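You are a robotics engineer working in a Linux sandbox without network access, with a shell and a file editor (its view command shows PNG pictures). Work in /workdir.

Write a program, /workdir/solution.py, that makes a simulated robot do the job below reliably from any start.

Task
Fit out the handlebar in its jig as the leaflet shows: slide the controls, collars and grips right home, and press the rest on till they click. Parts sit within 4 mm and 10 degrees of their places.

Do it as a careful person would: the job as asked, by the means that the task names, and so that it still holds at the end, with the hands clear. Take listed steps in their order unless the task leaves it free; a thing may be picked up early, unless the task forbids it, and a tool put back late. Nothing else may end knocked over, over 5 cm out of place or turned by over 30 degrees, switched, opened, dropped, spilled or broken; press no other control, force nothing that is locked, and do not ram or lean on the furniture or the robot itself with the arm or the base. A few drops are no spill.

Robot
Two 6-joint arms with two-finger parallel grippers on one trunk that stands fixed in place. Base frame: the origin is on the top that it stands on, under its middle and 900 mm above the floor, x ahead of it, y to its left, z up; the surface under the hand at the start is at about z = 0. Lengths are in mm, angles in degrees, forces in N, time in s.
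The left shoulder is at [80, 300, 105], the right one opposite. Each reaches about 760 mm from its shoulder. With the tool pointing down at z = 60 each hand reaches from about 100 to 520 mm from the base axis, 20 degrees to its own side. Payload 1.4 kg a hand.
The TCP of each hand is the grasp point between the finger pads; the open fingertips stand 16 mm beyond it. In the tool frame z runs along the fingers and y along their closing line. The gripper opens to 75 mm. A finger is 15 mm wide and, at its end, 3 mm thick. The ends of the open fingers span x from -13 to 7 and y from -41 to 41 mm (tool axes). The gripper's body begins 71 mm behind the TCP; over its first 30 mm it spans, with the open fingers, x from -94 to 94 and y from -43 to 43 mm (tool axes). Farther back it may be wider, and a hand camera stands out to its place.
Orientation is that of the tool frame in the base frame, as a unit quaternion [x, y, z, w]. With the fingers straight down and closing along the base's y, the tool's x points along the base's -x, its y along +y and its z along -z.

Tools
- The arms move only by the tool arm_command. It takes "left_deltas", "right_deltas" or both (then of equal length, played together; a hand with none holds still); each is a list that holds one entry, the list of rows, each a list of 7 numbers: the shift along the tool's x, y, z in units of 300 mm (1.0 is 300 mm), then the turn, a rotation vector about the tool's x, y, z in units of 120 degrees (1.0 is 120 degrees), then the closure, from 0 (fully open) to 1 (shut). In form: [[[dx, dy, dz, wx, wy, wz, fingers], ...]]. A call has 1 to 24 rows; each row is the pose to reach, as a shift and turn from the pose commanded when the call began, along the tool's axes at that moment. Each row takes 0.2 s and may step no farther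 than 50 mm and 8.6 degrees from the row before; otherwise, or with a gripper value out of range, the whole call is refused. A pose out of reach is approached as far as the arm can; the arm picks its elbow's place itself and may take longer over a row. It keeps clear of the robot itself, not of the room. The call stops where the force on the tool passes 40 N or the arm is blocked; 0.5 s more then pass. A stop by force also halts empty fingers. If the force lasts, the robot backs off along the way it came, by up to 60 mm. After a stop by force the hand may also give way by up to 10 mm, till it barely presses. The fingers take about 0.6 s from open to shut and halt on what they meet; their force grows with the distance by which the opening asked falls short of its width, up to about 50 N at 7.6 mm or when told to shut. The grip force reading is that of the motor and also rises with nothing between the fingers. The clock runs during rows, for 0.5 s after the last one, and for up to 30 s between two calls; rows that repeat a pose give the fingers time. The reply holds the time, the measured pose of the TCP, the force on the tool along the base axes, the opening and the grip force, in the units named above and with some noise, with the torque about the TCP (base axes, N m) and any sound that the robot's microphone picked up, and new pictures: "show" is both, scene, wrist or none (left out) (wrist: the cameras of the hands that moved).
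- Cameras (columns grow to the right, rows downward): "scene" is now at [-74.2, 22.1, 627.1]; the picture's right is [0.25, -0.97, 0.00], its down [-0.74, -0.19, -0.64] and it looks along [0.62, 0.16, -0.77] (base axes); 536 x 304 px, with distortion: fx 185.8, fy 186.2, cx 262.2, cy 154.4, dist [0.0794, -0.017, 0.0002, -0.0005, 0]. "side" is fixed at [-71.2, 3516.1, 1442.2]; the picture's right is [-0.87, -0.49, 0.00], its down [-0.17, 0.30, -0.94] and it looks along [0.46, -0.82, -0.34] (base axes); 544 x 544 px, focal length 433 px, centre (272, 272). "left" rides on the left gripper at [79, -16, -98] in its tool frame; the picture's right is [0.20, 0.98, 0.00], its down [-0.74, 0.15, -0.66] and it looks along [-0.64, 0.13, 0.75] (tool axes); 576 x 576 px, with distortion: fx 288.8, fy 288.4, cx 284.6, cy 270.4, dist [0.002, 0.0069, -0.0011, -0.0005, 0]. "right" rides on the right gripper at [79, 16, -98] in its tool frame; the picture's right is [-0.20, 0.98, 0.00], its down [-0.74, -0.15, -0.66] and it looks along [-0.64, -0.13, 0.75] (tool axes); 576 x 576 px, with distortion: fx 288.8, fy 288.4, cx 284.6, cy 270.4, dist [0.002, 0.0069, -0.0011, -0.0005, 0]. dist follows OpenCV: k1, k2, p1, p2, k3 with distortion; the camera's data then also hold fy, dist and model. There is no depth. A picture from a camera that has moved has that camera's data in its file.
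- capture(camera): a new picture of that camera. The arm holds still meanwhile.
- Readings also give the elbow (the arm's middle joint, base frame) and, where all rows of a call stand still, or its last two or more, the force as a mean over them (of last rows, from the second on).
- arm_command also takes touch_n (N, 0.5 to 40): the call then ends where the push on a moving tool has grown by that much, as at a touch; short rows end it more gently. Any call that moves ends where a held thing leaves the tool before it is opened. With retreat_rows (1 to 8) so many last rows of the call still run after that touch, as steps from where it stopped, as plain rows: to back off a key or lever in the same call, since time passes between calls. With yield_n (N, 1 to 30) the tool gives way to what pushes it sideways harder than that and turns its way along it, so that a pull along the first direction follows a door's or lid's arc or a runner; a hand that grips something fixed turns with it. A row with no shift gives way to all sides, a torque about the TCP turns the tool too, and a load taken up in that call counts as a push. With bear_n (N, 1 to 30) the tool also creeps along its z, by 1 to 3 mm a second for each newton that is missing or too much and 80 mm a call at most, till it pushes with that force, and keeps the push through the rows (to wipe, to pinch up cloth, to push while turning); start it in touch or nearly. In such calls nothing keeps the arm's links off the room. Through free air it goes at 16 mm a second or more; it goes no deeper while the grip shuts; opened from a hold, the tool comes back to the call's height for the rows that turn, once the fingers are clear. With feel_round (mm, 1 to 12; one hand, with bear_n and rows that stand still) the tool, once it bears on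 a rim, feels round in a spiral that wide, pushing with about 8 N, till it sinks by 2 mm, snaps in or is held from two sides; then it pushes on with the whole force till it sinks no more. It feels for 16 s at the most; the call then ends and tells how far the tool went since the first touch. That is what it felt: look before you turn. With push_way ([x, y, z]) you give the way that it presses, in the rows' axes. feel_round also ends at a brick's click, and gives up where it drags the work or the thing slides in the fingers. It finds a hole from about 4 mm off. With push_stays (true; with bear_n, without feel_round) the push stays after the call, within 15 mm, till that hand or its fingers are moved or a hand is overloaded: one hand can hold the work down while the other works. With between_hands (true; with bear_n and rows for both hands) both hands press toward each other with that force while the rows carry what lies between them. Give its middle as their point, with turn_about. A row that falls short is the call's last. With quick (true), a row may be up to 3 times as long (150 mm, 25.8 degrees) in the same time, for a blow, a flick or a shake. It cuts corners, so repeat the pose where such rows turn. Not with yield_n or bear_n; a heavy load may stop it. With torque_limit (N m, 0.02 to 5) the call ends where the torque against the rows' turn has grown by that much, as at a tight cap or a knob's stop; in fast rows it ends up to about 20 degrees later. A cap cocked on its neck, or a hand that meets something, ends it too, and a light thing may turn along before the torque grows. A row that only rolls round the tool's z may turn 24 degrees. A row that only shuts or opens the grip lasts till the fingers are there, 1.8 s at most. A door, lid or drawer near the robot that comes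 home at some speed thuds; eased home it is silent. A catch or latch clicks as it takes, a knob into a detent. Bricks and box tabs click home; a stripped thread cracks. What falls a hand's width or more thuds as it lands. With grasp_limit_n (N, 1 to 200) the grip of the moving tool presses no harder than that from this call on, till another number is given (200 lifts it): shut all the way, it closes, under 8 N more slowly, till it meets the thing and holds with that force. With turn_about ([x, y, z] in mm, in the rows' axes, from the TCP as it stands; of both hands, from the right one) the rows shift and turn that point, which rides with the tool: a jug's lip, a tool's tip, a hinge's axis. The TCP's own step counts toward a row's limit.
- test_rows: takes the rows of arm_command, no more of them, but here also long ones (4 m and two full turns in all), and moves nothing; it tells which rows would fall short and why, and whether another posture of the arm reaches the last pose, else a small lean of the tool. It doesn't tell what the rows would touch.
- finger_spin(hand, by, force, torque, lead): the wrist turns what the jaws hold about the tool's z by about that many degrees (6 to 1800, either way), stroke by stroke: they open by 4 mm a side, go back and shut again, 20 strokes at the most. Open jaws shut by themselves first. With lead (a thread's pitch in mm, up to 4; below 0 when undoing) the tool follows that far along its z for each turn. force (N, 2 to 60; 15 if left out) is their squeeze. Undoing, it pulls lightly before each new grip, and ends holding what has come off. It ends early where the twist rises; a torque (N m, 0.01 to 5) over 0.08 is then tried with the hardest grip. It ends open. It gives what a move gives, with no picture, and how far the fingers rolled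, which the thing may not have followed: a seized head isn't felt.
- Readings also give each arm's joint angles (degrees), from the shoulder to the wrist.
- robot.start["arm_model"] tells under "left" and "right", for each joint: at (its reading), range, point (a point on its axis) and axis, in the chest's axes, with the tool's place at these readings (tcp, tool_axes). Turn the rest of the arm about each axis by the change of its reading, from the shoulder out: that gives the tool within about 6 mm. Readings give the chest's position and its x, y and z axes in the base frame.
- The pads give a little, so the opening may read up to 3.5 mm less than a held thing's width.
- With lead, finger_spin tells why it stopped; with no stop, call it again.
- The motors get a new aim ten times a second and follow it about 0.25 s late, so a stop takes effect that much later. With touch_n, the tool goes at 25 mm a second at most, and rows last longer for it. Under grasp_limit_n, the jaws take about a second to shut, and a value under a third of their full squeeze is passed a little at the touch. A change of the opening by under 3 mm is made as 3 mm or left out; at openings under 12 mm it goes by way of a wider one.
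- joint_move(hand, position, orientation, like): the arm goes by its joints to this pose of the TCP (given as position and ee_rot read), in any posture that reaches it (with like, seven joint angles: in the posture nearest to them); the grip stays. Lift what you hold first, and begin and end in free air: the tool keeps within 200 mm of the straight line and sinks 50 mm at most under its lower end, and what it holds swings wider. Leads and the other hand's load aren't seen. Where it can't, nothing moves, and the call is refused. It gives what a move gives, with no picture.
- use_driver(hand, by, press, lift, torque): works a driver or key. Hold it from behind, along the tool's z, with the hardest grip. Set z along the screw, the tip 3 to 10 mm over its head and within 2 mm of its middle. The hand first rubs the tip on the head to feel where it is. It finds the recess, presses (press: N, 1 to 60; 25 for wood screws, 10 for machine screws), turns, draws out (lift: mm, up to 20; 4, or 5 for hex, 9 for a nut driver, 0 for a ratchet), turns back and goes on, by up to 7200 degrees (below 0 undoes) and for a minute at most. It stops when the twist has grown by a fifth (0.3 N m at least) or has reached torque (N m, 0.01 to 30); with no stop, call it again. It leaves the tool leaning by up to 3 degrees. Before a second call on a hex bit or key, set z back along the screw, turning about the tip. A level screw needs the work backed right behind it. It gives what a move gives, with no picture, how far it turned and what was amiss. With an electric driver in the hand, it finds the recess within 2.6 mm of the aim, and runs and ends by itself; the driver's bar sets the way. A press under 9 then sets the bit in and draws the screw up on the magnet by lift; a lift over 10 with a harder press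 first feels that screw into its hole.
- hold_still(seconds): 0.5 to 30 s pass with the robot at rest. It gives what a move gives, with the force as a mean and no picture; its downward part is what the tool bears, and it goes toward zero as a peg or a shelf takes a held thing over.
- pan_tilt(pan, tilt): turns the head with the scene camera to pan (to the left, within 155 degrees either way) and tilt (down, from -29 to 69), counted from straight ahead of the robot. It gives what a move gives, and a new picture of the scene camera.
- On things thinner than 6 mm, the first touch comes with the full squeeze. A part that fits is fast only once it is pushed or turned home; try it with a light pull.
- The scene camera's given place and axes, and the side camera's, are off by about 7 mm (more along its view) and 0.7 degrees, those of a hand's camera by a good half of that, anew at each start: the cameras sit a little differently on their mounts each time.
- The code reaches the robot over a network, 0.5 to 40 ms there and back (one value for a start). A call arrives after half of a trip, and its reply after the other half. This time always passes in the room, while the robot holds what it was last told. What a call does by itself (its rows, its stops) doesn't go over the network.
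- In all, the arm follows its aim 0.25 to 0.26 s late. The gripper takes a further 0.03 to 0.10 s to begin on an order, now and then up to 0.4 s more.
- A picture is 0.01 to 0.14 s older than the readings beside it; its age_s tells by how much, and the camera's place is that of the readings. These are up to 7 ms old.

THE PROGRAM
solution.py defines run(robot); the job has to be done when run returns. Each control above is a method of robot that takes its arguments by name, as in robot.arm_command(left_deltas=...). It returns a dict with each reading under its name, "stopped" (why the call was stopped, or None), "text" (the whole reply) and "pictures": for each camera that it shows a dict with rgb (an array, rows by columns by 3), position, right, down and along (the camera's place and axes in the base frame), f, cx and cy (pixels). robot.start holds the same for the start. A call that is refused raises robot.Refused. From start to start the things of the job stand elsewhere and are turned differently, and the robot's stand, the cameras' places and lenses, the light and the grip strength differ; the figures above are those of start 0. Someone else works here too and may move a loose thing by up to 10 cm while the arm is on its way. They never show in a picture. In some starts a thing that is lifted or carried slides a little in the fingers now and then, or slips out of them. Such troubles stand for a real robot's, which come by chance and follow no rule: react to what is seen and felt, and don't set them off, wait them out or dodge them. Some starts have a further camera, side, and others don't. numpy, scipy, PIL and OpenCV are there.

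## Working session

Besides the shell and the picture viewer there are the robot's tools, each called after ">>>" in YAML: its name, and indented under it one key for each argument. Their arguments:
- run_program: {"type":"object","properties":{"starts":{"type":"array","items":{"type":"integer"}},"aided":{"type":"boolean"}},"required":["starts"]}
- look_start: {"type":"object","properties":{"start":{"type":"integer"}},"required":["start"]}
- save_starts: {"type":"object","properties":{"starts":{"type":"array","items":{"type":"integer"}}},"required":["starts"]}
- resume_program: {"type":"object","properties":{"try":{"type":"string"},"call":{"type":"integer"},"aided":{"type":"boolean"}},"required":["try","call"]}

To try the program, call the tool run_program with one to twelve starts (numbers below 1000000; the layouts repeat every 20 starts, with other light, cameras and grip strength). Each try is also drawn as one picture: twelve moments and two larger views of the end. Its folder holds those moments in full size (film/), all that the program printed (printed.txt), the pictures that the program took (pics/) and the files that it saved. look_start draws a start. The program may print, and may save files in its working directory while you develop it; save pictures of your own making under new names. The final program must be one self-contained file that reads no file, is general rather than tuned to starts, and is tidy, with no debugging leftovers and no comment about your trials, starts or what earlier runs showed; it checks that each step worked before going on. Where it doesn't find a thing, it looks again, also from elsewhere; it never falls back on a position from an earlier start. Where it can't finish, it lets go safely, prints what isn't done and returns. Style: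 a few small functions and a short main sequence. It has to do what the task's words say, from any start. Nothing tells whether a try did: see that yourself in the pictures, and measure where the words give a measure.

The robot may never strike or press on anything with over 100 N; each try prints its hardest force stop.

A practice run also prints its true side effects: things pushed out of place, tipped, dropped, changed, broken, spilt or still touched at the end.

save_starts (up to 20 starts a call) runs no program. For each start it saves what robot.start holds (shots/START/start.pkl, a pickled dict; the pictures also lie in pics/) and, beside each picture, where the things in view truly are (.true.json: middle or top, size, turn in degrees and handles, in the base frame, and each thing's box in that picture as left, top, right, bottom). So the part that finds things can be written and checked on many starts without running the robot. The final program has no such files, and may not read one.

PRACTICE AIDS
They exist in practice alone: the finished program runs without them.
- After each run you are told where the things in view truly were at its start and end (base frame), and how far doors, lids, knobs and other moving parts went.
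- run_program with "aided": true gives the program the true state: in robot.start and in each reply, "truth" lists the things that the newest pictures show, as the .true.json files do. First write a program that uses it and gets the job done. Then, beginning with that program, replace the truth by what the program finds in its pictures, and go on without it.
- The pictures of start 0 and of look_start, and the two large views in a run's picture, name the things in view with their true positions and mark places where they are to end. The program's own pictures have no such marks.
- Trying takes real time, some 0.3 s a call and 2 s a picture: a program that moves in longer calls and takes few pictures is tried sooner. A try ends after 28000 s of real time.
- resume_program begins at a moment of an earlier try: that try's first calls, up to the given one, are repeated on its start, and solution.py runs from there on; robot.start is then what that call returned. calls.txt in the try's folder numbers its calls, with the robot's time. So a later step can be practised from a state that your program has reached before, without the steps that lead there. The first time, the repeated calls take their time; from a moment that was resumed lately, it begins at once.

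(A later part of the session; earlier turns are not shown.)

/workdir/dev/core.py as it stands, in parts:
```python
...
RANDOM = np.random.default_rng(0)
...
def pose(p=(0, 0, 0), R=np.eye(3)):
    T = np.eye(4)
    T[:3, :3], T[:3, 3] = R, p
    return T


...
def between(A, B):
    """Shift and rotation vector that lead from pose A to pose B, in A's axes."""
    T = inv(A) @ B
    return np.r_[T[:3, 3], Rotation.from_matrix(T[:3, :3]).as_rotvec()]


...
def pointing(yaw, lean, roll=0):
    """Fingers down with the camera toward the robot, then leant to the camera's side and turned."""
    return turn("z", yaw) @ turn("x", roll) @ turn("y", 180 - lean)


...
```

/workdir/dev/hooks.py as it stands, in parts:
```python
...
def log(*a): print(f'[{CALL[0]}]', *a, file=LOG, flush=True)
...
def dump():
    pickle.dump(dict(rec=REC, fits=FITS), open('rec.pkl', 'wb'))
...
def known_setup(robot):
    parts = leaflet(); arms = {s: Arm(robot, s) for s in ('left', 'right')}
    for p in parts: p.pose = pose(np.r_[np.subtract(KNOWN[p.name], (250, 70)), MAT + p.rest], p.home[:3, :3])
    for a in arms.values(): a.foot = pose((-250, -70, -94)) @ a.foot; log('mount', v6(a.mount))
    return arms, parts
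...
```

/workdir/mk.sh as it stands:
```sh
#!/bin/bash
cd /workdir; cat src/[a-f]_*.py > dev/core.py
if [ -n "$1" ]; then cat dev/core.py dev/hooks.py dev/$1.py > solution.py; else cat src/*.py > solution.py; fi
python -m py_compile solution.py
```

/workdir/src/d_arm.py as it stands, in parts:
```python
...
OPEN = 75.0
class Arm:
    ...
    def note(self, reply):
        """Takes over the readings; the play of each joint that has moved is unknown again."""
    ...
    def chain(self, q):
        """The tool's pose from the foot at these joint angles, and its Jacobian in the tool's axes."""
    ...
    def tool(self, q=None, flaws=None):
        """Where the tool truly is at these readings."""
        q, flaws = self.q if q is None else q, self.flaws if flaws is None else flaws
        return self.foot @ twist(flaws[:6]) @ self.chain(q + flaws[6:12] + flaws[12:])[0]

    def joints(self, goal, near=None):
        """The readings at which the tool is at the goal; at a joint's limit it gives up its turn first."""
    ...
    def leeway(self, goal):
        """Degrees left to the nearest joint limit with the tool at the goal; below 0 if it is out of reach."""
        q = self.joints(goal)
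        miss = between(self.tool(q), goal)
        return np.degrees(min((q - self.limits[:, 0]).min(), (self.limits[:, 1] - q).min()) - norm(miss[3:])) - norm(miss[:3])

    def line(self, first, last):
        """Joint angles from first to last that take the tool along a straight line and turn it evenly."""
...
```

```bash
cd /workdir && cat src/c_picture.py src/d_arm.py
```

```text
# ---------------------------------------------------------------- pictures

class Picture:
    """An undistorted picture of a hand camera. Poses and points are in the camera's axes."""

    def __init__(self, shot):
        self.f = np.array([shot["f"], shot.get("fy", shot["f"])])
        self.centre = np.array([shot["cx"], shot["cy"]]) - 0.5
        self.size = shot["rgb"].shape[1::-1]
        K = np.array([[self.f[0], 0, self.centre[0]], [0, self.f[1], self.centre[1]], [0, 0, 1]])
        maps = cv2.initUndistortRectifyMap(K, np.array(shot.get("dist", np.zeros(5))), None, K, self.size, cv2.CV_32FC1)
        self.rgb = cv2.remap(shot["rgb"], *maps, cv2.INTER_CUBIC, borderMode=cv2.BORDER_REPLICATE)
        tone = cv2.GaussianBlur(np.sqrt(self.rgb.astype(np.float32) + 10), (0, 0), 0.7)
        self.gx, self.gy = cv2.Scharr(tone, -1, 1, 0) / 32, cv2.Scharr(tone, -1, 0, 1) / 32
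        xx, yy, xy = (self.gx ** 2).sum(2), (self.gy ** 2).sum(2), (self.gx * self.gy).sum(2)
        grain = np.dstack([xx - yy, 2 * xy]) / (xx + yy + 0.1)[..., None]
        self.grain = {blur: cv2.GaussianBlur(grain, (0, 0), blur) for blur in (4, 2, 1)}

    def project(self, points):
        return points[..., :2] / np.maximum(points[..., 2:], 1e-3) * self.f + self.centre

    def visible(self, group, T, others):
        """Outline points of a group of (shape, pose) at T that are in plain view, with the edges' normals."""
        placed, found = [(shape, T @ at) for shape, at in group], []
        for shape, at in placed:
            points, ways = shape.outline(inv(at)[:3, 3], 3.5 / self.f[0])
            found.append(np.c_[carry(at, points), ways @ at[:3, :3].T])
        found = np.concatenate(found)
        pixels = self.project(found[:, :3])
        found = found[(found[:, 2] > 30) & ((pixels > 5) & (pixels < np.subtract(self.size, 6))).all(1)]
        points, ways = np.hsplit(found[~hidden(found[:, :3], placed + others)], 2)
        along = unit(ways[:, :2] * points[:, 2:] - points[:, :2] * ways[:, 2:])
        return carry(inv(T), points), np.c_[-along[:, 1], along[:, 0]]

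    def search(self, points, normals, T, spread):
        """The pose within the spread round T at which most points fall on edges of their own direction."""
        keep = slice(None, None, 1 + len(points) // 200)
        points, (a, b) = points[keep], normals[keep].T
        root, best = np.linalg.cholesky(spread), np.zeros((1, 6))
        moves = np.concatenate([np.tile(np.eye(3)[:, None], (1, len(points), 1)), np.cross(np.eye(3)[:, None], points)])
        moves = (root.T @ (moves @ T[:3, :3].T).reshape(6, -1)).astype(np.float32)
        for blur, jitter in ((4, 1.1), (2, 0.4), (2, 0.2), (1, 0.1)):
            tries = np.r_[best, best[RANDOM.integers(len(best), size=1200)] + RANDOM.normal(0, jitter, (1200, 6))]
            pixels = self.project(carry(T, points) + (tries @ moves).reshape(len(tries), -1, 3))
            grain = cv2.remap(self.grain[blur], pixels.astype(np.float32), None, cv2.INTER_LINEAR)
            score = (grain[..., 0] * (a * a - b * b) + grain[..., 1] * 2 * a * b).mean(1) - 0.003 * (tries ** 2).sum(1)
            best = tries[np.argsort(-score)[:40]]
        return T @ twist(root @ best[0])

    def nearest_edges(self, pixels, normals, reach):
        """How far along each normal the likeliest edge lies, and its strength."""
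        steps = np.arange(-np.ceil(reach) - 1, np.ceil(reach) + 1.5)
        places = (pixels[:, None] + steps[:, None] * normals[:, None]).astype(np.float32)
        gx, gy = (cv2.remap(g, places, None, cv2.INTER_LINEAR) for g in (self.gx, self.gy))
        a, b = normals.T[..., None, None]
        strength = np.maximum(norm(gx * a + gy * b, axis=2) - norm(gx * b - gy * a, axis=2), 0)
        before, here, after = strength[:, :-2], strength[:, 1:-1], strength[:, 2:]
        offset = steps[1:-1] + np.clip((before - after) / np.minimum(2 * (before - 2 * here + after), -1e-9), -1, 1)
        merit = ((here >= before) & (here > after)) * np.sqrt(here) * np.exp(-(offset / reach) ** 2)
        best = np.arange(len(pixels)), merit.argmax(1)
        return offset[best], here[best] * (merit[best] > 0)

    def fit(self, group, guess, spread, others):
        """Pose of a rigid group, its covariance, and the share of its outline that the picture bears out."""
        T, prior = guess, inv(spread)
        for stage, reach in enumerate((None, 4, 3, 2, 2, 1.5, 1.5)):
            if stage in (0, 1, 4):
                points, normals = self.visible(group, T, others)
                if len(points) < 12:
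                    return guess, spread, 0.0
            if reach is None:
                T = self.search(points, normals, T, spread)
                continue
            pixels = self.project(carry(T, points))
            offset, strength = self.nearest_edges(pixels, normals, reach)
            for _ in range(3):
                seen = carry(T, points)
                miss = offset + ((pixels - self.project(seen)) * normals).sum(1)
                slope = normals * self.f / seen[:, 2:]
                slope = np.c_[slope, -(slope * seen[:, :2]).sum(1) / seen[:, 2]] @ T[:3, :3]
                J = np.c_[slope, np.cross(points, slope)]
                weight = np.minimum(strength / 0.3, 1) / (1 + (3 * miss / reach) ** 2) / 2
                information = prior + J.T @ (J * weight[:, None])
                T = T @ twist(np.linalg.solve(information, J.T @ (weight * miss) + prior @ between(T, guess)))
        return T, inv(information), np.mean((abs(miss) < 1) & (strength > 0.1))


# ---------------------------------------------------------------- arms

JOINTS = [0, 1, 3, 4, 5, 6]
LAG = np.radians([0.3, 1.2, 1.0, 0.95, 0.9, 0.95])      # how far friction keeps each joint behind its aim
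PLAY = np.radians([0.3, 0.3, 0.3, 0.5, 0.5, 0.7])       # what a joint's reading is off by from move to move
OPEN = 75.0


class Arm:
    """An arm whose flaws (place of its foot, joint offsets, play) are learnt from its pictures of the jig."""

    def __init__(self, robot, side):
        self.robot, self.side, self.outward = robot, side, 1 if side == "left" else -1
        model = robot.start["arm_model"][side]
        self.rest, self.limits = np.radians(model["at"])[JOINTS], np.radians(model["range"])[JOINTS]
        pivots = np.array(model["point"])[JOINTS]
        self.axes, self.pivots = unit(np.array(model["axis"])[JOINTS]), pivots - pivots[0]
        self.tcp = pose(model["tcp"] - pivots[0], Rotation.from_matrix(np.transpose(model["tool_axes"])).as_matrix())
        self.foot = pose(pivots[0] + robot.start["chest position"])
        self.flaws = np.zeros(18)
        self.spread = np.diag(np.r_[30, 30, 12, np.radians([0.7, 0.7, 5] + [2] * 6), PLAY] ** 2)
        self.q, self.lag, self.asked, self.held = self.rest, np.zeros(6), OPEN, None
        self.note(robot.start)
        self.mount = self.find_mount(robot.start["pictures"][side])

    def note(self, reply):
        """Takes over the readings; the play of each joint that has moved is unknown again."""
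        q = np.radians(reply[self.side + "_joint angles"])[JOINTS]
        self.read = pose(reply[self.side + "_position"], Rotation.from_quat(reply[self.side + "_ee_rot"]).as_matrix())
        kept = np.r_[np.ones(12), np.exp(-abs(q - self.q) / np.radians(15))]
        self.flaws *= kept
        self.spread = self.spread * np.outer(kept, kept) + np.diag((1.02 - kept ** 2) * np.r_[np.zeros(12), PLAY] ** 2)
        self.q, self.opening, self.force = q, reply[self.side + "_opening"], np.array(reply[self.side + "_force"])

    def find_mount(self, shot):
        """Where the camera truly sits on the tool, from how it sees the fingers."""
        stated = pose(shot["position"], Rotation.from_matrix(np.c_[shot["right"], shot["down"], shot["along"]]).as_matrix())
        guess = inv(stated) @ self.read
        beyond = [(Shape(box(-110, 20, 90, -101, -50)), guess)]
        return inv(Picture(shot).fit(self.fingers(self.opening), guess, doubt(4, 0.3), beyond)[0])

    def fingers(self, opening):
        return [(shape, pose((0, side * opening / 2, 0))) for side, shape in FINGERS.items()]

    def chain(self, q):
        """The tool's pose from the foot at these joint angles, and its Jacobian in the tool's axes."""
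        T, axes, pivots = np.eye(4), [], []
        for axis, pivot, angle in zip(self.axes, self.pivots, q - self.rest):
            axes.append(T[:3, :3] @ axis)
            pivots.append(carry(T, pivot))
            R = cv2.Rodrigues(axis * angle)[0]
            T = T @ pose(pivot - R @ pivot, R)
        T = T @ self.tcp
        return T, np.c_[np.cross(axes, T[:3, 3] - pivots) @ T[:3, :3], axes @ T[:3, :3]].T

    def tool(self, q=None, flaws=None):
        """Where the tool truly is at these readings."""
        q, flaws = self.q if q is None else q, self.flaws if flaws is None else flaws
        return self.foot @ twist(flaws[:6]) @ self.chain(q + flaws[6:12] + flaws[12:])[0]

    def joints(self, goal, near=None):
        """The readings at which the tool is at the goal; at a joint's limit it gives up its turn first."""
        offsets, goal = self.flaws[6:12] + self.flaws[12:], inv(self.foot @ twist(self.flaws[:6])) @ goal
        q = np.array([-np.arctan2(goal[1, 3], goal[0, 3]), 0.4, 1.8, 0.9, 1.57, 0]) if near is None else near
        weight, (low, high) = np.repeat([1, 20], 3), self.limits.T + [[0.02], [-0.02]]
        for _ in range(30):
            T, J = self.chain(q + offsets)
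            J, miss = J * weight[:, None], between(T, goal) * weight
            step = np.linalg.solve(J.T @ J + np.eye(6), J.T @ miss)
            J[:, ((q <= low) & (step < 0)) | ((q >= high) & (step > 0))] = 0
            step = np.linalg.solve(J.T @ J + np.eye(6), J.T @ miss)
            q = np.clip(q + step * min(1, 0.4 / (abs(step).max() + 1e-9)), low, high)
            if abs(step).max() < 1e-3:
                break
        return q

    def leeway(self, goal):
        """Degrees left to the nearest joint limit with the tool at the goal; below 0 if it is out of reach."""
        q = self.joints(goal)
        miss = between(self.tool(q), goal)
        return np.degrees(min((q - self.limits[:, 0]).min(), (self.limits[:, 1] - q).min()) - norm(miss[3:])) - norm(miss[:3])

    def line(self, first, last):
        """Joint angles from first to last that take the tool along a straight line and turn it evenly."""
        start, goal = self.tool(first), self.tool(last)
        way, path = between(start, goal), []
        for share in np.linspace(0, 1, 2 + int(norm(way[:3]) / 12 + abs(last - first).max() / 0.15)):
            q = first + share * (last - first)
            T = start @ twist(share * way)
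            path.append(self.joints(T if norm(way[3:]) < 0.3 else pose(T[:3, 3], self.tool(q)[:3, :3]), q))
        return path

    def follow(self, path, pace=30, wait=0, **options):
        """Goes through joint angles at pace mm a row, with each aim ahead by the joint's lag."""
        q, lag, aims = self.q, self.lag, [self.q + self.lag]
        for goal in path:
            for there in np.linspace(q, goal, 2 + int(abs(goal - q).max() / 0.03))[1:]:
                lag = np.clip(lag + 20 * (there - q), -LAG, LAG)
                q = there
                aims.append(q + lag)
        self.lag = lag
        return self.command(np.array(aims), pace, wait, **options)

    def command(self, aims, pace, wait, **options):
        """Plays joint aims, of which the first is the present one, as rows. Returns the last reply."""
        poses = [self.chain(aim)[0] for aim in aims]
        steps = np.array([between(A, B) for A, B in zip(poses, poses[1:])]).reshape(-1, 6)
        cost = np.maximum(norm(steps[:, :3], axis=1) / pace, norm(steps[:, 3:], axis=1) / 0.12) + 1e-6
        cost = np.cumsum(np.r_[0, cost])
        marks = np.r_[np.linspace(0, cost[-1], 2 + int(cost[-1])), [cost[-1]] * wait]
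        poses = [self.chain(aim)[0] for aim in np.transpose([np.interp(marks, cost, column) for column in aims.T])]
        scale = np.repeat([300, np.radians(120)], 3)
        for first in range(0, len(poses) - 1, 16):
            rows = [[*map(float, between(poses[first], T) / scale), float(1 - self.asked / OPEN)] for T in poses[first + 1:first + 17]]
            reply = self.robot.arm_command(**{self.side + "_deltas": [rows]}, **options)
            self.note(reply)
            if reply["stopped"]:
                self.lag = np.zeros(6)
                break
        return reply

    def move(self, goal, pace=10, wait=0, **options):
        return self.follow(self.line(self.q, self.joints(goal, self.q)), pace, wait, **options)

    def grip(self, opening, **options):
        self.asked = float(np.clip(opening, 0, OPEN))
        return self.follow([], wait=3, **options)

    def learn(self, picture, group, others):
        """Fits the group, which stands fast in the world, and corrects the flaws by it."""
        def view(flaws):
            return inv(self.tool(flaws=flaws) @ self.mount)
        guess = view(self.flaws)
        J = np.transpose([between(guess, view(self.flaws + 1e-4 * e)) / 1e-4 for e in np.eye(18)])
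        spread = J @ self.spread @ J.T
        T, left, quality = picture.fit(group, guess, spread, others)
        if quality > 0.5:
            gain = self.spread @ J.T @ inv(spread)
            for _ in range(3):
                self.flaws = self.flaws + gain @ between(view(self.flaws), T)
            self.spread = self.spread - gain @ (spread - left) @ gain.T
        return quality


class Setback(Exception):
    """A step did not work."""
```

```bash
cd /workdir && cat src/f_job.py dev/hooks.py dev/e1.py
```

```text
# ---------------------------------------------------------------- moving among the things

def shifted(T, by):
    return pose(by) @ T


def scenery(parts, but=None):
    return [(JIG, np.eye(4))] + [(part.shape, part.pose) for part in parts if part.pose is not None and part is not but]


def hand(arm, opening):
    """The hand's solids in the tool's frame."""
    return arm.fingers(opening) + [(PALM, np.eye(4))]


def clearances(arm, tools, opening, things):
    """For each tool pose the least gap between the hand, with what it holds, and anything else."""
    solids = hand(arm, opening) + [(CAMERA, arm.mount)] + ([(arm.held.shape, arm.hold)] if arm.held else [])
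    points = np.concatenate([carry(T, shape.skin[::7 if shape is PALM else 2]) for shape, T in solids])
    points = np.array([carry(T, points) for T in tools])
    gaps = cKDTree(np.concatenate([carry(T, shape.skin) for shape, T in things])).query(points, distance_upper_bound=15)[0]
    height = points[..., 2] - MAT
    return np.min([gaps, height, AHEAD + height / 5 - points[..., 0]], axis=(0, 2)).clip(max=15)


def travel(arm, goal, parts):
    """Takes the tool to the goal by the first way that is clear: direct, or up, over and down."""
    def over(q, height, ahead):
        T = arm.tool(q)
        return arm.joints(pose((min(T[0, 3], ahead), T[1, 3], max(T[2, 3], height)), T[:3, :3]), q)
    end, things, ways = arm.joints(goal), scenery(parts, arm.held), []
    for height, ahead in [(h, x) for h in (MAT, -20, 20, 50, 80, 110) for x in (AHEAD, 70)]:
        stops = [arm.q, over(arm.q, height, ahead), over(end, height, ahead), end]
        legs = [arm.line(first, last) for first, last in zip(stops, stops[1:])]
        gaps = clearances(arm, map(arm.tool, np.concatenate(legs)), max(arm.opening, arm.asked), things)
        wanted = min(13, gaps[0] - 0.5, gaps[-1] - 0.5)
        ways.append((gaps.min() - wanted, legs))
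        if gaps.min() >= wanted:
            break
    shortfall, legs = max(ways, key=lambda way: way[0])
    if shortfall < -abs(wanted) / 2:
        raise Setback("there is no clear way for the hand")
    for leg in legs:
        if abs(leg[-1] - leg[0]).max() > 0.005 and arm.follow(leg, pace=30)["stopped"]:
            raise Setback("the hand met something on its way")


# ---------------------------------------------------------------- looking

def in_view(arm, things):
    """Things of the world and the hand's own solids, placed in the camera's axes."""
    world, tool = inv(arm.tool() @ arm.mount), inv(arm.mount)
    return [(shape, world @ T) for shape, T in things] + [(shape, tool @ T) for shape, T in hand(arm, arm.opening)]


def look(arm, parts):
    """Takes a picture, and corrects by it the arm's flaws and the hold on what the hand carries."""
    picture = Picture(arm.follow([], wait=2, show="wrist")["pictures"][arm.side])
    if arm.held:
        arm.held.pose = arm.tool() @ arm.hold
    things = scenery(parts)
    picture.jig_quality = arm.learn(picture, things[:1], in_view(arm, things[1:]))
    if arm.held:
        arm.held.pose = arm.tool() @ arm.hold
        picture.held_quality = measure(arm, picture, arm.held, doubt(2, 3), parts)
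        arm.hold = inv(arm.tool()) @ arm.held.pose
    return picture


def measure(arm, picture, part, spread, parts):
    """Refines the part's pose by the picture and returns how well it fits."""
    camera = arm.tool() @ arm.mount
    others = in_view(arm, scenery(parts, part))
    T, _, quality = picture.fit([(part.shape, np.eye(4))], inv(camera) @ part.pose, spread, others)
    if quality > 0.5:
        part.pose = camera @ T
    return quality


# ---------------------------------------------------------------- picking

def levelled(T, height):
    """The upright pose at this height over the mat that is nearest to T."""
    return pose((T[0, 3], T[1, 3], MAT + height)) @ turn("z", np.degrees(np.arctan2(T[1, 0], T[0, 0])))


def plan_hold(arm, part, parts):
    """The hold, its width and the part's final pose that leave the most room at both ends."""
    def room(T, away, opening):
        tools = [T, shifted(T, away)]
        leeway = min(map(arm.leeway, tools)) - 3
        return min(leeway, clearances(arm, tools, opening, things).min()) if leeway > 0 else -99
    things, plans = scenery(parts, part), []
    for rank, (hold, width) in enumerate(part.holds):
        first = min(room(part.pose @ hold, UP * 30, width + 12), 7)
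        for spin in range(0, 360, 30) if part.shape in (KEY, SIGNAL) and first > 0 else [0]:
            home = part.home @ turn("z", spin)
            second = min(room(home @ hold, -part.way * (part.entry + 15), width + 4), 5)
            if first > 0 and second > 0:
                plans.append((np.log(first * second) - rank / len(part.holds) / 2, hold, width, home))
    if not plans:
        raise Setback(f"there is no room to take the {part.name}")
    return max(plans, key=lambda plan: plan[0])[1:]


def pick(arm, part, parts):
    hold, width, part.home = plan_hold(arm, part, parts)
    arm.asked = min(width + 12, OPEN)
    travel(arm, shifted(part.pose @ hold, UP * 30), parts)
    for height, spread in ((15, 6), (6, 3), (0, 2), (0, 2), (0, 2), (0, 2)):
        if measure(arm, look(arm, parts), part, doubt((spread, spread, 2), (0.7, 0.7, 3)), parts) < 0.5:
            raise Setback(f"the {part.name} is not where it was")
        if norm(between(arm.tool(), part.pose @ hold)[:3]) < 1.2:
            break
        arm.move(shifted(part.pose @ hold, UP * height), pace=6)
    arm.grip(0)
    if abs(arm.opening - width + 1.5) > 4:
        raise Setback(f"the fingers missed the {part.name}")
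    arm.held, arm.hold = part, pose((0, 0, 0)) @ inv(arm.tool()) @ part.pose
    arm.hold[1, 3] = inv(hold)[1, 3]
    look(arm, parts)
    arm.move(shifted(arm.tool(), UP * 30), pace=8)
    look(arm, parts)


# ---------------------------------------------------------------- fitting

def align(arm, part, target, parts, tolerance):
    for _ in range(6):
        arm.move(target @ inv(arm.hold), pace=6)
        look(arm, parts)
        miss = part.pose[:3, 3] - target[:3, 3]
        if norm(miss - part.way * (miss @ part.way)) < tolerance and norm(between(part.pose, target)[3:]) < 0.04:
            return


def let_go(arm, part, parts):
    arm.grip(arm.opening + 10)
    arm.held, part.fitted = None, True
    measure(arm, look(arm, parts), part, doubt(2, 3), parts)
    arm.move(shifted(arm.tool(), UP * 25 - arm.tool()[:3, 2] * 20), pace=8)
    measure(arm, look(arm, parts), part, doubt(2, 3), parts)


# ================= dev hooks
import pickle, time, traceback
np.set_printoptions(precision=1, suppress=True, linewidth=220)
LOG = open('log.txt', 'w'); REC = []; FITS = []; CALL = [0]; LAST = {}
def log(*a): print(f'[{CALL[0]}]', *a, file=LOG, flush=True)
SHAPES = {id(v): k for k, v in list(globals().items()) if isinstance(v, Shape)}; SHAPES.update({id(v): k for k, v in FINGERS.items()})
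class Spy:
    def __init__(s, robot): s.robot, s.start, s.Refused = robot, robot.start, robot.Refused
    def __getattr__(s, name):
        def call(**kw):
            CALL[0] += 1
            r = getattr(s.robot, name)(**kw); LAST['r'] = r
            REC.append((name, kw, {k: ({c: {a: b for a, b in p.items() if a != 'rgb'} for c, p in v.items()} if k == 'pictures' else v) for k, v in r.items()}))
            extra = [l for l in r['text'].split('\n') if l.strip() and not l.startswith(('time', 'left_', 'right_', 'chest', 'head pan', 'left joints', 'right joints'))]
            if extra: log('TEXT', ' | '.join(extra)[:330])
            return r
        return call
_fit = Picture.fit
def fit(s, group, guess, spread, others):
    out = _fit(s, group, guess, spread, others); nm = lambda g: [(SHAPES.get(id(a)), T) for a, T in g]
    FITS.append(dict(call=CALL[0], group=nm(group), guess=guess, spread=spread, others=nm(others), out=out))
    return out
Picture.fit = fit
def v6(T):
    v = between(np.eye(4), T); return np.r_[v[:3], np.degrees(v[3:])]
def truth(part):
    key = part.name.split()[-1]
    c = [t for t in LAST['r'].get('truth') or [] if key in t['name'] and (key not in ('grip', 'display') or t['name'].split()[-1] == key)]
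    c.sort(key=lambda t: norm(np.array(t['centre']) - [250, 70, 94] - part.pose[:3, 3]))
    if not c: return ''
    sk = carry(part.pose, part.shape.skin); mid = (sk.min(0) + sk.max(0)) / 2
    return f"true-est {np.array(c[0]['centre']) - [250, 70, 94] - mid} yaw {c[0]['yaw']} tilt {c[0]['tilt']}"
_measure = measure
def measure(arm, picture, part, spread, parts):
    q = _measure(arm, picture, part, spread, parts)
    rel = np.r_[part.pose[:3, 3] - part.home[:3, 3], v6(pose(R=part.pose[:3, :3] @ part.home[:3, :3].T))[3:]]
    log(f"{part.name} jq {getattr(picture, 'jig_quality', 0):.2f} q {q:.2f} rel", rel, 'tcp', carry(inv(part.pose), arm.tool()[:3, 3]), 'f', arm.force, 'op', arm.opening, truth(part))
    return q
def dump():
    pickle.dump(dict(rec=REC, fits=FITS), open('rec.pkl', 'wb'))
KNOWN = {'light switch': (386, 102), 'bell': (378, 212), 'throttle': (320, -200), 'brake lever': (290, 292), 'right collar': (240, -204), 'left collar': (240, 308), 'right grip': (382, -254),
         'left grip': (382, 358), 'right end cap': (240, -252), 'left end cap': (240, 356), 'display': (378, 158), 'cover': (308, -276), 'key': (360, -174), 'lamp': (379, 267), 'right signal': (336, -142), 'left signal': (388, -142)}
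def known_setup(robot):
    parts = leaflet(); arms = {s: Arm(robot, s) for s in ('left', 'right')}
    for p in parts: p.pose = pose(np.r_[np.subtract(KNOWN[p.name], (250, 70)), MAT + p.rest], p.home[:3, :3])
    for a in arms.values(): a.foot = pose((-250, -70, -94)) @ a.foot; log('mount', v6(a.mount))
    return arms, parts
def dev_survey(arm, parts):
    o = arm.outward; home = arm.q.copy()
    for x, y, z, yaw, lean in [(230, 300*o, 190, 0, 20), (220, 170*o, 205, -10*o, 22), (215, 50*o, 205, -20*o, 25), (215, 50*o, 195, -70*o, 25), (225, 240*o, 170, -80*o, 30), (230, 330*o, 180, -20*o, 20)]:
        T = pose((x - 250, y - 70, z - 94)) @ pointing(yaw, lean); lw = arm.leeway(T)
        arm.follow(arm.line(arm.q, arm.joints(T)), pace=35)
        before = arm.tool(); pic = look(arm, parts)
        log('survey', arm.side, round(lw), round(pic.jig_quality, 2), v6(inv(before) @ arm.tool()), 'foot', arm.flaws[:3], np.degrees(arm.flaws[3:12]))
def run(robot):
    t0 = time.process_time()
    try: experiment(Spy(robot))
    except Exception: log(traceback.format_exc()); print(traceback.format_exc()[-600:])
    log('cpu', time.process_time() - t0); dump()
def experiment(robot):
    arms, parts = known_setup(robot)
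    for arm in arms.values(): dev_survey(arm, parts)
    for part in parts[:10]:
        arm = arms[part.side]
        try:
            pick(arm, part, parts)
            half = {GRIP: 50, COLLAR: 5, CAP: 7}.get(part.shape, 9)
            out = part.entry
            at = lambda d: shifted(part.home, -part.way * d)
            travel(arm, at(out + 15) @ inv(arm.hold), parts); look(arm, parts)
            align(arm, part, at(out + 8), parts, 1.5)
            align(arm, part, at(out + 3), parts, 0.6)
            for d in [out - 3, out - 9] + list(np.arange(out - 20, 10, -45)) + ([5, -3] if out > 10 else []) + [-8, -14]:
                arm.move(at(d) @ inv(arm.hold), pace=5); log('aimed', d); look(arm, parts)
            let_go(arm, part, parts)
        except Setback as e:
            log('SETBACK', e); print(part.name, e)
            arm.grip(OPEN); arm.held = None; arm.move(shifted(arm.tool(), UP * 40))
```

```bash
cd /workdir && ls runs runs/008_start0 | head -80; cat dev/lg.sh dev/jl.py dev/view.py dev/sim.py; cat runs/008_start0/printed.txt | tail -30
```

```text
runs:
002_start1
003_start0
004_start0
005_start0
005_start3
006_start0
007_start0
007_start2
007_start5
008_start0
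008_start2

runs/008_start0:
calls.txt
film
film.png
log.txt
pics
printed.txt
rec.pkl
solution.py
#!/bin/bash
# lg.sh run lo hi [step]
awk -v lo=$2 -v hi=$3 '{n=$1; gsub(/[][]/,"",n); if (n+0>=lo && n+0<=hi) print}' /workdir/runs/$1/log.txt | grep -v survey | sed 's/light switch/switch/; s/brake lever/brake/; s/right /R/; s/left /L/; s/  */ /g; s/\[ /[/g; s/true-est/d/; s/\.0 tilt/ t/; s/yaw //' | cut -c1-${W:-190}
import pickle,sys,os
exec(open('/workdir/dev/core.py').read()); np.set_printoptions(precision=1,suppress=True,linewidth=220,formatter={'float':lambda x:f'{x:5.1f}'})
def joint_log(run,side):
    s=int(run.split('start')[1])
    class R: start=pickle.load(open(f'/workdir/shots/{s%20}/start.pkl','rb'))
    Arm.find_mount=lambda *a:np.eye(4)
    a=Arm(R,side); rec=pickle.load(open(f'/workdir/runs/{run}/rec.pkl','rb'))['rec']; T=a.chain(a.q)[0]; out=[]; aim=a.q.copy(); a.limits=a.limits+[-1,1]
    for i,(name,kw,r) in enumerate(rec):
        q=np.radians(r[side+'_joint angles'])[JOINTS]; rows=kw.get(side+'_deltas'); aims=[]
        if rows:
            for row in rows[0]:
                T1=T@twist(np.array(row[:6])*np.repeat([300,np.radians(120)],3)); aim=a.joints(a.foot@T1,aim); aims.append(np.degrees(aim))
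            T=T1
        out.append(dict(i=i+1,t=r['time'],q=np.degrees(q),aim=np.degrees(aim),aims=aims,f=np.array(r[side+'_force']),m=np.array(r[side+'_moment']),bad=bool(rows) and ('short by' in r['text'] or bool(r['stopped'])),J=a.chain(q)))
    return out
if __name__=='__main__':
    L=joint_log(sys.argv[1],sys.argv[2]); lo,hi=int(sys.argv[3]),int(sys.argv[4])
    for a,b in zip(L[lo-1:],L[lo:hi]): print(b['i'],b['t'],len(b['aims']),'daim',b['aim']-a['aim'],'dq',b['q']-a['q'],'lag',b['aim']-b['q'],b['f'],'BAD'*b['bad'])
#!/usr/bin/env python3
# view.py out scale cols file[:x0,y0,x1,y1] ...   (pictures turned by 180 unless NOROT=1; crop in raw px)
import sys, cv2, numpy as np, os
out, sc, cols = sys.argv[1], float(sys.argv[2]), int(sys.argv[3])
ims=[]
for a in sys.argv[4:]:
    f,*c=a.split(':'); im=cv2.imread(f)
    if c: x0,y0,x1,y1=map(int,c[0].split(',')); im=im[y0:y1,x0:x1]
    im=cv2.resize(im,None,fx=sc,fy=sc,interpolation=cv2.INTER_CUBIC if sc>1 else cv2.INTER_AREA)
    if not os.environ.get('NOROT'): im=im[::-1,::-1].copy()
    cv2.putText(im,os.path.basename(f)[:14],(3,14),0,0.5,(0,255,255),1)
    ims.append(im)
H=max(i.shape[0] for i in ims); W=max(i.shape[1] for i in ims)
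ims=[cv2.copyMakeBorder(i,0,H-i.shape[0],0,W-i.shape[1],0) for i in ims]
while len(ims)%cols: ims.append(np.zeros_like(ims[0]))
cv2.imwrite(out,np.vstack([np.hstack(ims[r:r+cols]) for r in range(0,len(ims),cols)]))
# offline kinematic stand-in: perfect arm, no pictures; checks planning only.  usage: sim.py exp
import pickle,time,sys,os
os.chdir('/tmp')
exec(open('/workdir/dev/core.py').read()); exec(open('/workdir/dev/hooks.py').read()); exec(open(f'/workdir/dev/{sys.argv[1]}.py').read())
class R: start=pickle.load(open('/workdir/shots/%s/start.pkl'%(sys.argv[2] if len(sys.argv)>2 else 0),'rb')); Refused=Exception
def follow(s,path,pace=30,wait=0,**o):
    if len(path): s.q=np.array(path[-1])
    s.opening=s.asked; LAST['r']={}
    if pace==30 and len(path): print('   leg',s.side,s.tool()[:3,3],round(s.leeway(s.tool())))
    return dict(stopped=None,text='')
Arm.follow=follow
class Pc: jig_quality=1; held_quality=1
def look(arm,parts):
    if arm.held: arm.held.pose=arm.tool()@arm.hold
    return Pc
def measure(*a): return 1
_pick=pick
def pick(arm,part,parts):
    print(part.name); h,w,_=plan_hold(arm,part,parts); print('   lean',round(np.degrees(np.arccos(-h[2,2]))))
    def grip(o,**k): arm.asked=o; arm.opening=o if o else w-1.5
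    arm.grip=grip; _pick(arm,part,parts)
dev_survey=lambda arm,parts: arm.follow([arm.joints(pose((-20,330*arm.outward-70,86))@pointing(-20*arm.outward,20))])
experiment(R)
right collar the right collar is not where it was
right grip the fingers missed the right grip
left grip the fingers missed the left grip
```

View /workdir/start0/pics/000_scene.png

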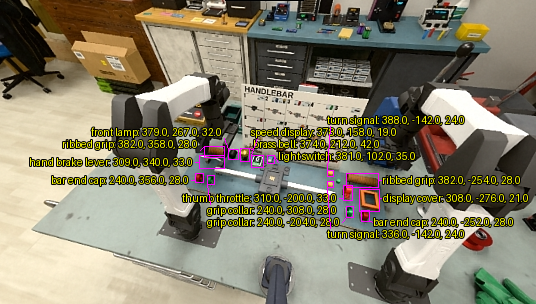

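View /workdir/runs/008_start0/film.png

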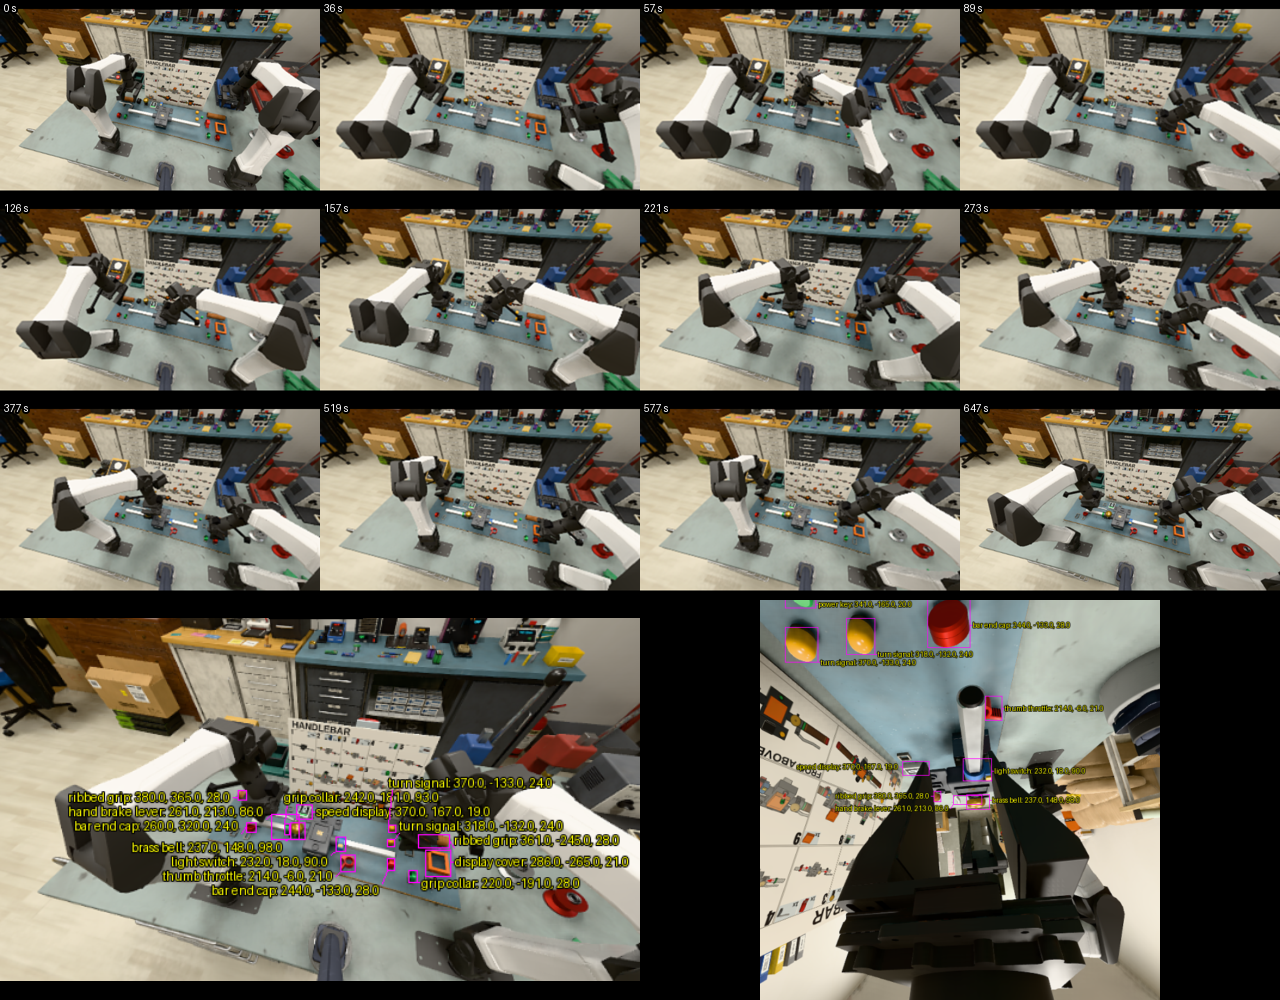

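```bash
cd /workdir && dev/lg.sh 008_start0 20 130
```

```text
[26] switch jq 0.67 q 0.68 rel [135. 94.8 -56.1 -0.5 0.2 -0.2] tcp [-7.6 -6.2 43.2] f [1.2 0.4 1.9] op 52.1 d [0.2 2.2 0.8] -90 t 0
[28] switch jq 0.60 q 0.58 rel [134.9 93.8 -56.4 -0.3 0.2 0.2] tcp [-1.5 -7.5 12.8] f [4.8 5.2 0.9] op 52.1 d [0.3 3.2 1.1] -90 t 0
[30] switch jq 0.60 q 0.60 rel [134.3 94.8 -56. -0.1 0.3 0.7] tcp [-3.4 -6.6 13.3] f [5.4 4.5 1.4] op 52.1 d [0.9 2.2 0.7] -90 t 0
[32] switch jq 0.65 q 0.54 rel [134.2 96. -56.1 0. 0.4 0.8] tcp [-2.9 -6. 11.1] f [5.4 5.2 1. ] op 52.1 d [1.1 1. 0.7] -90 t 0
[34] switch jq 0.80 q 0.58 rel [134.5 95.2 -56.5 -0.1 0.4 0.3] tcp [-5.1 -6.4 7.9] f [0.6 0.4 1. ] op 52.1 d [0.7 1.8 1.1] -90 t 0
[36] switch jq 0.77 q 0.56 rel [133.5 96.5 -56.1 0. 0.4 0.9] tcp [-2.3 -6.6 8.8] f [-3.3 -2. -1.3] op 52.1 d [1.8 0.5 0.7] -90 t 0
[39] switch jq 0.61 q 0.57 rel [134.8 96.9 -56.5 -0.3 3.4 1. ] tcp [-4.7 -6.6 10.5] f [-2.4 -2.2 -0.1] op 40.2 d [1.5 0.1 0.7] -90 t 3
[41] switch jq 0.66 q 0.58 rel [136.3 95.4 -21.6 -0.6 4.1 1.3] tcp [-4.9 -6.3 10.4] f [-4.2 -3.7 -1.6] op 40.2 d [0. 1.6 1.7] -90 t 3
[45] switch jq 0.74 q 0.61 rel [-7.6 -168.5 -3.1 0.4 1.2 1. ] tcp [-4.8 -5.8 10.2] f [1.9 0.6 0.9] op 40.2 d [2.9 -0.5 -0.3] -90 t 1
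[47] switch jq 0.68 q 0.61 rel [3.2 -161.6 -2. -0.3 0.3 0. ] tcp [-4.9 -5.9 10.3] f [-1.5 -1.5 -2. ] op 40.2 d [3. -0.4 -0.3] -91 t 2
[49] switch jq 0.70 q 0.62 rel [0.6 -161. 5.6 0.2 -1.1 0.2] tcp [-5. -6.2 10.4] f [2.8 0.5 1.8] op 40.2 d [2.7 1. 0.3] -91 t 3
[51] switch jq 0.76 q 0.60 rel [-1.9 -162.1 -5.8 -0.2 0.7 -0. ] tcp [-4.8 -6.1 10.3] f [0.3 0.6 1.5] op 40.2 d [3.2 1.1 -0.6] -91 t 1
[53] switch jq 0.68 q 0.64 rel [1.1 -162.9 5.3 0.3 -0.7 0.2] tcp [-5. -6.2 10.4] f [-1.1 1.1 -1.5] op 40.2 d [3.2 0.9 -0.5] -91 t 2
[55] switch jq 0.74 q 0.61 rel [0.7 -161.5 -4.9 -0.2 0.7 -0.5] tcp [-4.9 -6. 10.3] f [0.9 -0.6 1.5] op 40.2 d [2.5 0.5 -0.5] -91 t 1
[57] switch jq 0.70 q 0.65 rel [-0.3 -163.6 4.7 0.4 -1. -0.1] tcp [-4.9 -6. 10.4] f [0.6 -0.7 -1.5] op 40.2 d [2.6 0.6 -0.8] -91 t 3
[59] switch jq 0.74 q 0.61 rel [-0.2 -155.9 -4.2 -0.1 0.8 0.3] tcp [-5. -6.3 10.5] f [-1.5 -1.1 -0.9] op 40.2 d [2.4 -0.1 -0.2] -90 t 1
[61] switch jq 0.73 q 0.65 rel [0.3 -158.1 5.7 -0.4 -1.1 0.1] tcp [-4.8 -6. 10.3] f [0.7 -0.1 -1.4] op 40.2 d [3.1 1.1 -0.8] -91 t 3
[63] switch jq 0.76 q 0.58 rel [-0.3 -156.4 -7. 0.3 1.2 0.6] tcp [-4.9 -6.1 10.4] f [0.8 -0.3 0.9] op 40.2 d [2.5 0.4 -0.5] -90 t 0
[65] switch jq 0.72 q 0.58 rel [1.9 -156.3 6.6 0.1 -0.8 -0.6] tcp [-5. -6.3 10.5] f [0.2 -0.4 -1.7] op 40.2 d [2.4 1.3 -0.7] -91 t 2
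[67] switch jq 0.77 q 0.62 rel [-2.1 -157.9 -5.6 -0.6 0.6 0.4] tcp [-4.7 -6.2 10.4] f [0.6 1.4 1.5] op 40.2 d [3.3 0.9 -0.8] -90 t 1
[69] switch jq 0.69 q 0.60 rel [-0.4 -156.7 5.2 0.6 -0.4 -0.3] tcp [-5. -6.3 10.5] f [-0.4 0.1 -2.3] op 40.2 d [2.7 1.7 -0.4] -91 t 2
[70] aimed 151.0
[71] switch jq 0.72 q 0.60 rel [0.5 -152.7 -1.5 -0.7 0.2 -0.3] tcp [-4.9 -6.3 10.5] f [-1.2 -2.5 3.1] op 40.2 d [1.7 0.7 -0.8] -91 t 1
[72] aimed 145.0
[73] switch jq 0.59 q 0.58 rel [-0.1 -153.6 -2.3 -1.9 0.2 -0.7] tcp [-4.9 -6.3 10.5] f [-2.1 -6.4 2. ] op 40.2 d [0.3 0.6 -1. ] -92 t 1
[74] aimed 134.0
[75] switch jq 0.77 q 0.70 rel [0.1 -127.1 0.8 0.9 -0.1 0.1] tcp [-4.8 -5.7 10.2] f [-2.3 -2.8 -1. ] op 40.2 d [1.2 2.1 -1. ] -90 t 2
[76] aimed 89.0
[77] switch jq 0.77 q 0.72 rel [-0. -87.5 0.4 0.1 -0.1 0.1] tcp [-4.7 -5.7 10.2] f [-1.4 -2.3 0.1] op 40.2 d [1.2 0.5 -1.7] -90 t 2
[78] aimed 44.0
[79] switch jq 0.81 q 0.71 rel [0.2 -45.2 0.4 -0.4 -0.8 -0.8] tcp [-4.6 -5.9 10.2] f [-2.5 -4.1 -0.9] op 40.2 d [1.1 1.2 -0.5] -90 t 2
[80] aimed 5
[81] switch jq 0.80 q 0.65 rel [-0.4 -4.2 1.3 2.5 0.4 1. ] tcp [-4.4 -4.5 9.4] f [-2.2 -2.7 0.4] op 40.0 d [1.6 1.2 -1.7] -89 t 2
[82] aimed -3
[83] switch jq 0.76 q 0.67 rel [-0.5 -2.1 0.9 -2.3 -0.2 -0.2] tcp [-4.5 -4.8 9.8] f [-1.7 -4.6 0.7] op 40.0 d [1.7 2.1 -1.2] -91 t 2
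[84] aimed -8
[85] switch jq 0.77 q 0.63 rel [-0.4 -1.7 0.6 -2.7 -0.1 -0. ] tcp [-4.6 -5.1 10. ] f [-1.4 -4.9 8.1] op 40.0 d [0.6 1.7 -0.9] -91 t 2
[86] aimed -14
[87] switch jq 0.75 q 0.66 rel [0.1 -0.5 0.2 -1.9 -1. -1.6] tcp [-4.8 -6.2 10.4] f [-2.2 -11.2 6.2] op 40.0 d [0.2 0.5 -0.3] -91 t 1
[89] switch jq 0.76 q 0.68 rel [0. -1.6 0.3 -1.1 -0.7 -1.9] tcp [-3.2 14.6 7.4] f [0.4 -5.3 2.5] op 50.0 d [-0.8 1.6 -0.5] -92 t 0
[91] switch jq 0.69 q 0.70 rel [-0.2 -1.6 0.6 -0.5 -0.9 -1.9] tcp [-5.2 14.2 49.6] f [-0.5 -0.1 -2.4] op 50.0 d [0.5 1.6 -0.7] -91 t 0
[93] bell jq 0.75 q 0.71 rel [128.3 76. -56.1 -0.3 0.1 -0.2] tcp [-0.8 3.1 66.8] f [-3.2 1.1 -2.4] op 48.9 d [-0.2 0.8 -0.1] -90 t 0
[95] bell jq 0.72 q 0.76 rel [128.9 78.1 -56. -0.3 0.3 0.2] tcp [1.9 1. 52.2] f [-0.2 -0.3 2.3] op 48.9 d [-0.8 -1.2 -0.3] -90 t 0
[97] bell jq 0.77 q 0.75 rel [128.9 78.2 -55.7 0.1 0.2 -0.4] tcp [-1.3 3.9 40.4] f [-1. -0.8 1.2] op 48.9 d [-0.9 -1.2 -0.6] -90 t 0
[99] bell jq 0.77 q 0.75 rel [129.1 77.7 -55.2 0.3 0.2 -1. ] tcp [0.1 5.8 33.8] f [0.1 -0.4 1.5] op 48.9 d [-1.1 -0.6 -1. ] -90 t 0
[101] bell jq 0.82 q 0.78 rel [129.7 77.2 -54.8 0.4 0. -1.2] tcp [1. 3.6 34.6] f [3. -0.2 0.6] op 48.9 d [-1.6 -0.1 -1.5] -90 t 0
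[103] bell jq 0.79 q 0.79 rel [130.3 77.4 -54.8 0.6 0.7 -1.1] tcp [-0.1 4. 34.7] f [3.3 0.8 0.8] op 37.0 d [-1.3 -0.1 -1.4] -90 t 1
[105] bell jq 0.76 q 0.76 rel [127.2 78. -26. 0.1 1.7 -1.1] tcp [-0.3 3.5 34.5] f [0. -0.9 -1.7] op 37.0 d [-1.6 -1. -1.1] -90 t 2
[107] TEXT Lhand out of reach, approached as far as the arm can: row 7 (row 7: joint 4 at its end (1 is at the shoulder); short by 18.0 mm and 1.0 degrees)
[109] bell jq 0.68 q 0.75 rel [3.7 181.3 -4.3 1. 1. -0.2] tcp [-0.2 3.6 34.4] f [1.5 -0.7 1.3] op 37.0 d [0.1 -1. -0.8] -89 t 1
[111] bell jq 0.66 q 0.75 rel [-2.9 171.5 3.5 0.4 -0.8 0.7] tcp [-0.2 3.7 34.5] f [1.6 0.5 0.5] op 37.0 d [0.2 0.7 -0.6] -89 t 2
[113] bell jq 0.66 q 0.76 rel [2.5 170.4 -4.3 -0.3 0.5 -0.1] tcp [-0.1 3.6 34.4] f [-0.9 0. -2.3] op 37.0 d [-0.6 -0.5 -0.9] -89 t 1
[115] bell jq 0.64 q 0.74 rel [-1.3 173.4 4.8 0.3 -0.5 -0.7] tcp [-0.2 3.6 34.3] f [0.2 0. -2.9] op 37.0 d [0.5 -0.3 -1. ] -90 t 1
[117] bell jq 0.65 q 0.74 rel [2.2 169.8 -3.5 -0.3 0.5 0.6] tcp [-0.2 3.7 34.4] f [-0.3 1.7 1.8] op 37.0 d [-0.3 1.1 -0.7] -88 t 1
[119] bell jq 0.65 q 0.73 rel [-3.3 173.1 3.4 0.5 -0.5 -0. ] tcp [-0.1 3.7 34.4] f [-0.2 -0.6 -2.5] op 37.0 d [0.5 0.1 -0.6] -89 t 1
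[121] bell jq 0.70 q 0.75 rel [3.8 169.6 -3.2 -0.7 0.3 -0.1] tcp [-0.1 3.6 34.3] f [-1.4 0.2 -1.6] op 37.0 d [0.3 0.2 0.1] -89 t 1
[123] bell jq 0.67 q 0.75 rel [-3.3 168.6 2.7 0.6 -0.7 0.2] tcp [-0.1 3.7 34.4] f [1.5 0.9 1.2] op 37.0 d [-0.4 0.6 -0.8] -89 t 1
[125] bell jq 0.69 q 0.77 rel [1.7 164. -4. -0.6 0.9 -0.6] tcp [-0.2 3.5 34.2] f [-1.3 -0.3 -3.2] op 37.0 d [0.1 0.7 -0.1] -90 t 1
[127] bell jq 0.64 q 0.75 rel [-2.6 168.1 5.2 0.4 -0.5 0.7] tcp [-0.1 3.6 34.4] f [0.5 0.4 -2. ] op 37.0 d [-0.2 -0. -0.4] -89 t 1
[129] bell jq 0.67 q 0.75 rel [2.8 165.4 -4. -0.2 0.6 -0.5] tcp [-0.2 3.6 34.3] f [0. 0. 1.9] op 37.0 d [-0.8 1.5 -0.2] -90 t 1
```

```bash
cd /workdir && cat > dev/e2.py <<'EOF'
B = np.radians([0.25, 0.65, 0.95, 0.85, 0.8, 0.85])
def play(arm, aims, **o):
    P0 = arm.chain(arm.aim)[0]; scale = np.repeat([300, np.radians(120)], 3)
    rows = [[*map(float, between(P0, arm.chain(a)[0]) / scale), float(1 - arm.asked / OPEN)] for a in aims]
    r = arm.robot.arm_command(**{arm.side + '_deltas': [rows]}, **o); arm.note(r); arm.aim = np.array(aims[-1]); return r
def experiment(robot):
    arms, parts = known_setup(robot); out = []
    print(robot.start['left_joint angles'], robot.start['left_position'], robot.start['left_force'])
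    S = np.array([1, 1, -1, 1, 1, 1])
    def dith(t, amps, rep, s=S): return [t + s * B * a * (-1) ** i for i, a in enumerate(amps) for _ in range(rep)] + [t, t]
    schemes = dict(
        A=lambda t, q: dith(t, np.linspace(2.5, 0.6, 12), 1),
        A2=lambda t, q: dith(t, np.linspace(3.2, 0.8, 20), 1),
        B=lambda t, q: dith(t, np.linspace(1.8, 0.7, 10), 2),
        B2=lambda t, q: dith(t, np.linspace(1.6, 0.8, 6), 2),
        B3=lambda t, q: dith(t, np.linspace(1.5, 0.75, 7), 3),
        C=lambda t, q: [t + B * np.sign(t - q)] * 6 + [t, t],
        D=lambda t, q: [t - 2.0 * B] * 3 + [t + B] * 6 + [t, t])
    for side, arm in arms.items():
        o = arm.outward; arm.aim = arm.q.copy()
        T = pose((0, 260 * o, 30)) @ pointing(-90 * o, 20); print(arm.leeway(T))
        q0 = arm.joints(T); path = arm.line(arm.q, q0)
        arm.lag = np.zeros(6); n = 22
        play(arm, [arm.aim + (q0 - arm.aim) * s for s in np.linspace(0, 1, n)[1:]])
        for name, f in schemes.items():
            res = []
            for k in range(12):
                t = q0 + np.radians(RANDOM.normal(0, 0.4, 6)); q = arm.q.copy()
                r = play(arm, f(t, q)); res.append(np.r_[np.degrees(arm.q - t), arm.tool()[:3, 3] - arm.tool(t)[:3, 3], arm.force, r[side + '_moment']]); out.append((side, name, t, q, arm.q))
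            res = np.array(res); np.set_printoptions(precision=2); log(side, name, 'mean', res.mean(0), '\n        std', res.std(0))
    pickle.dump(out, open('out.pkl', 'wb'))
EOF
./mk.sh e2
```

```text
(no output)
```

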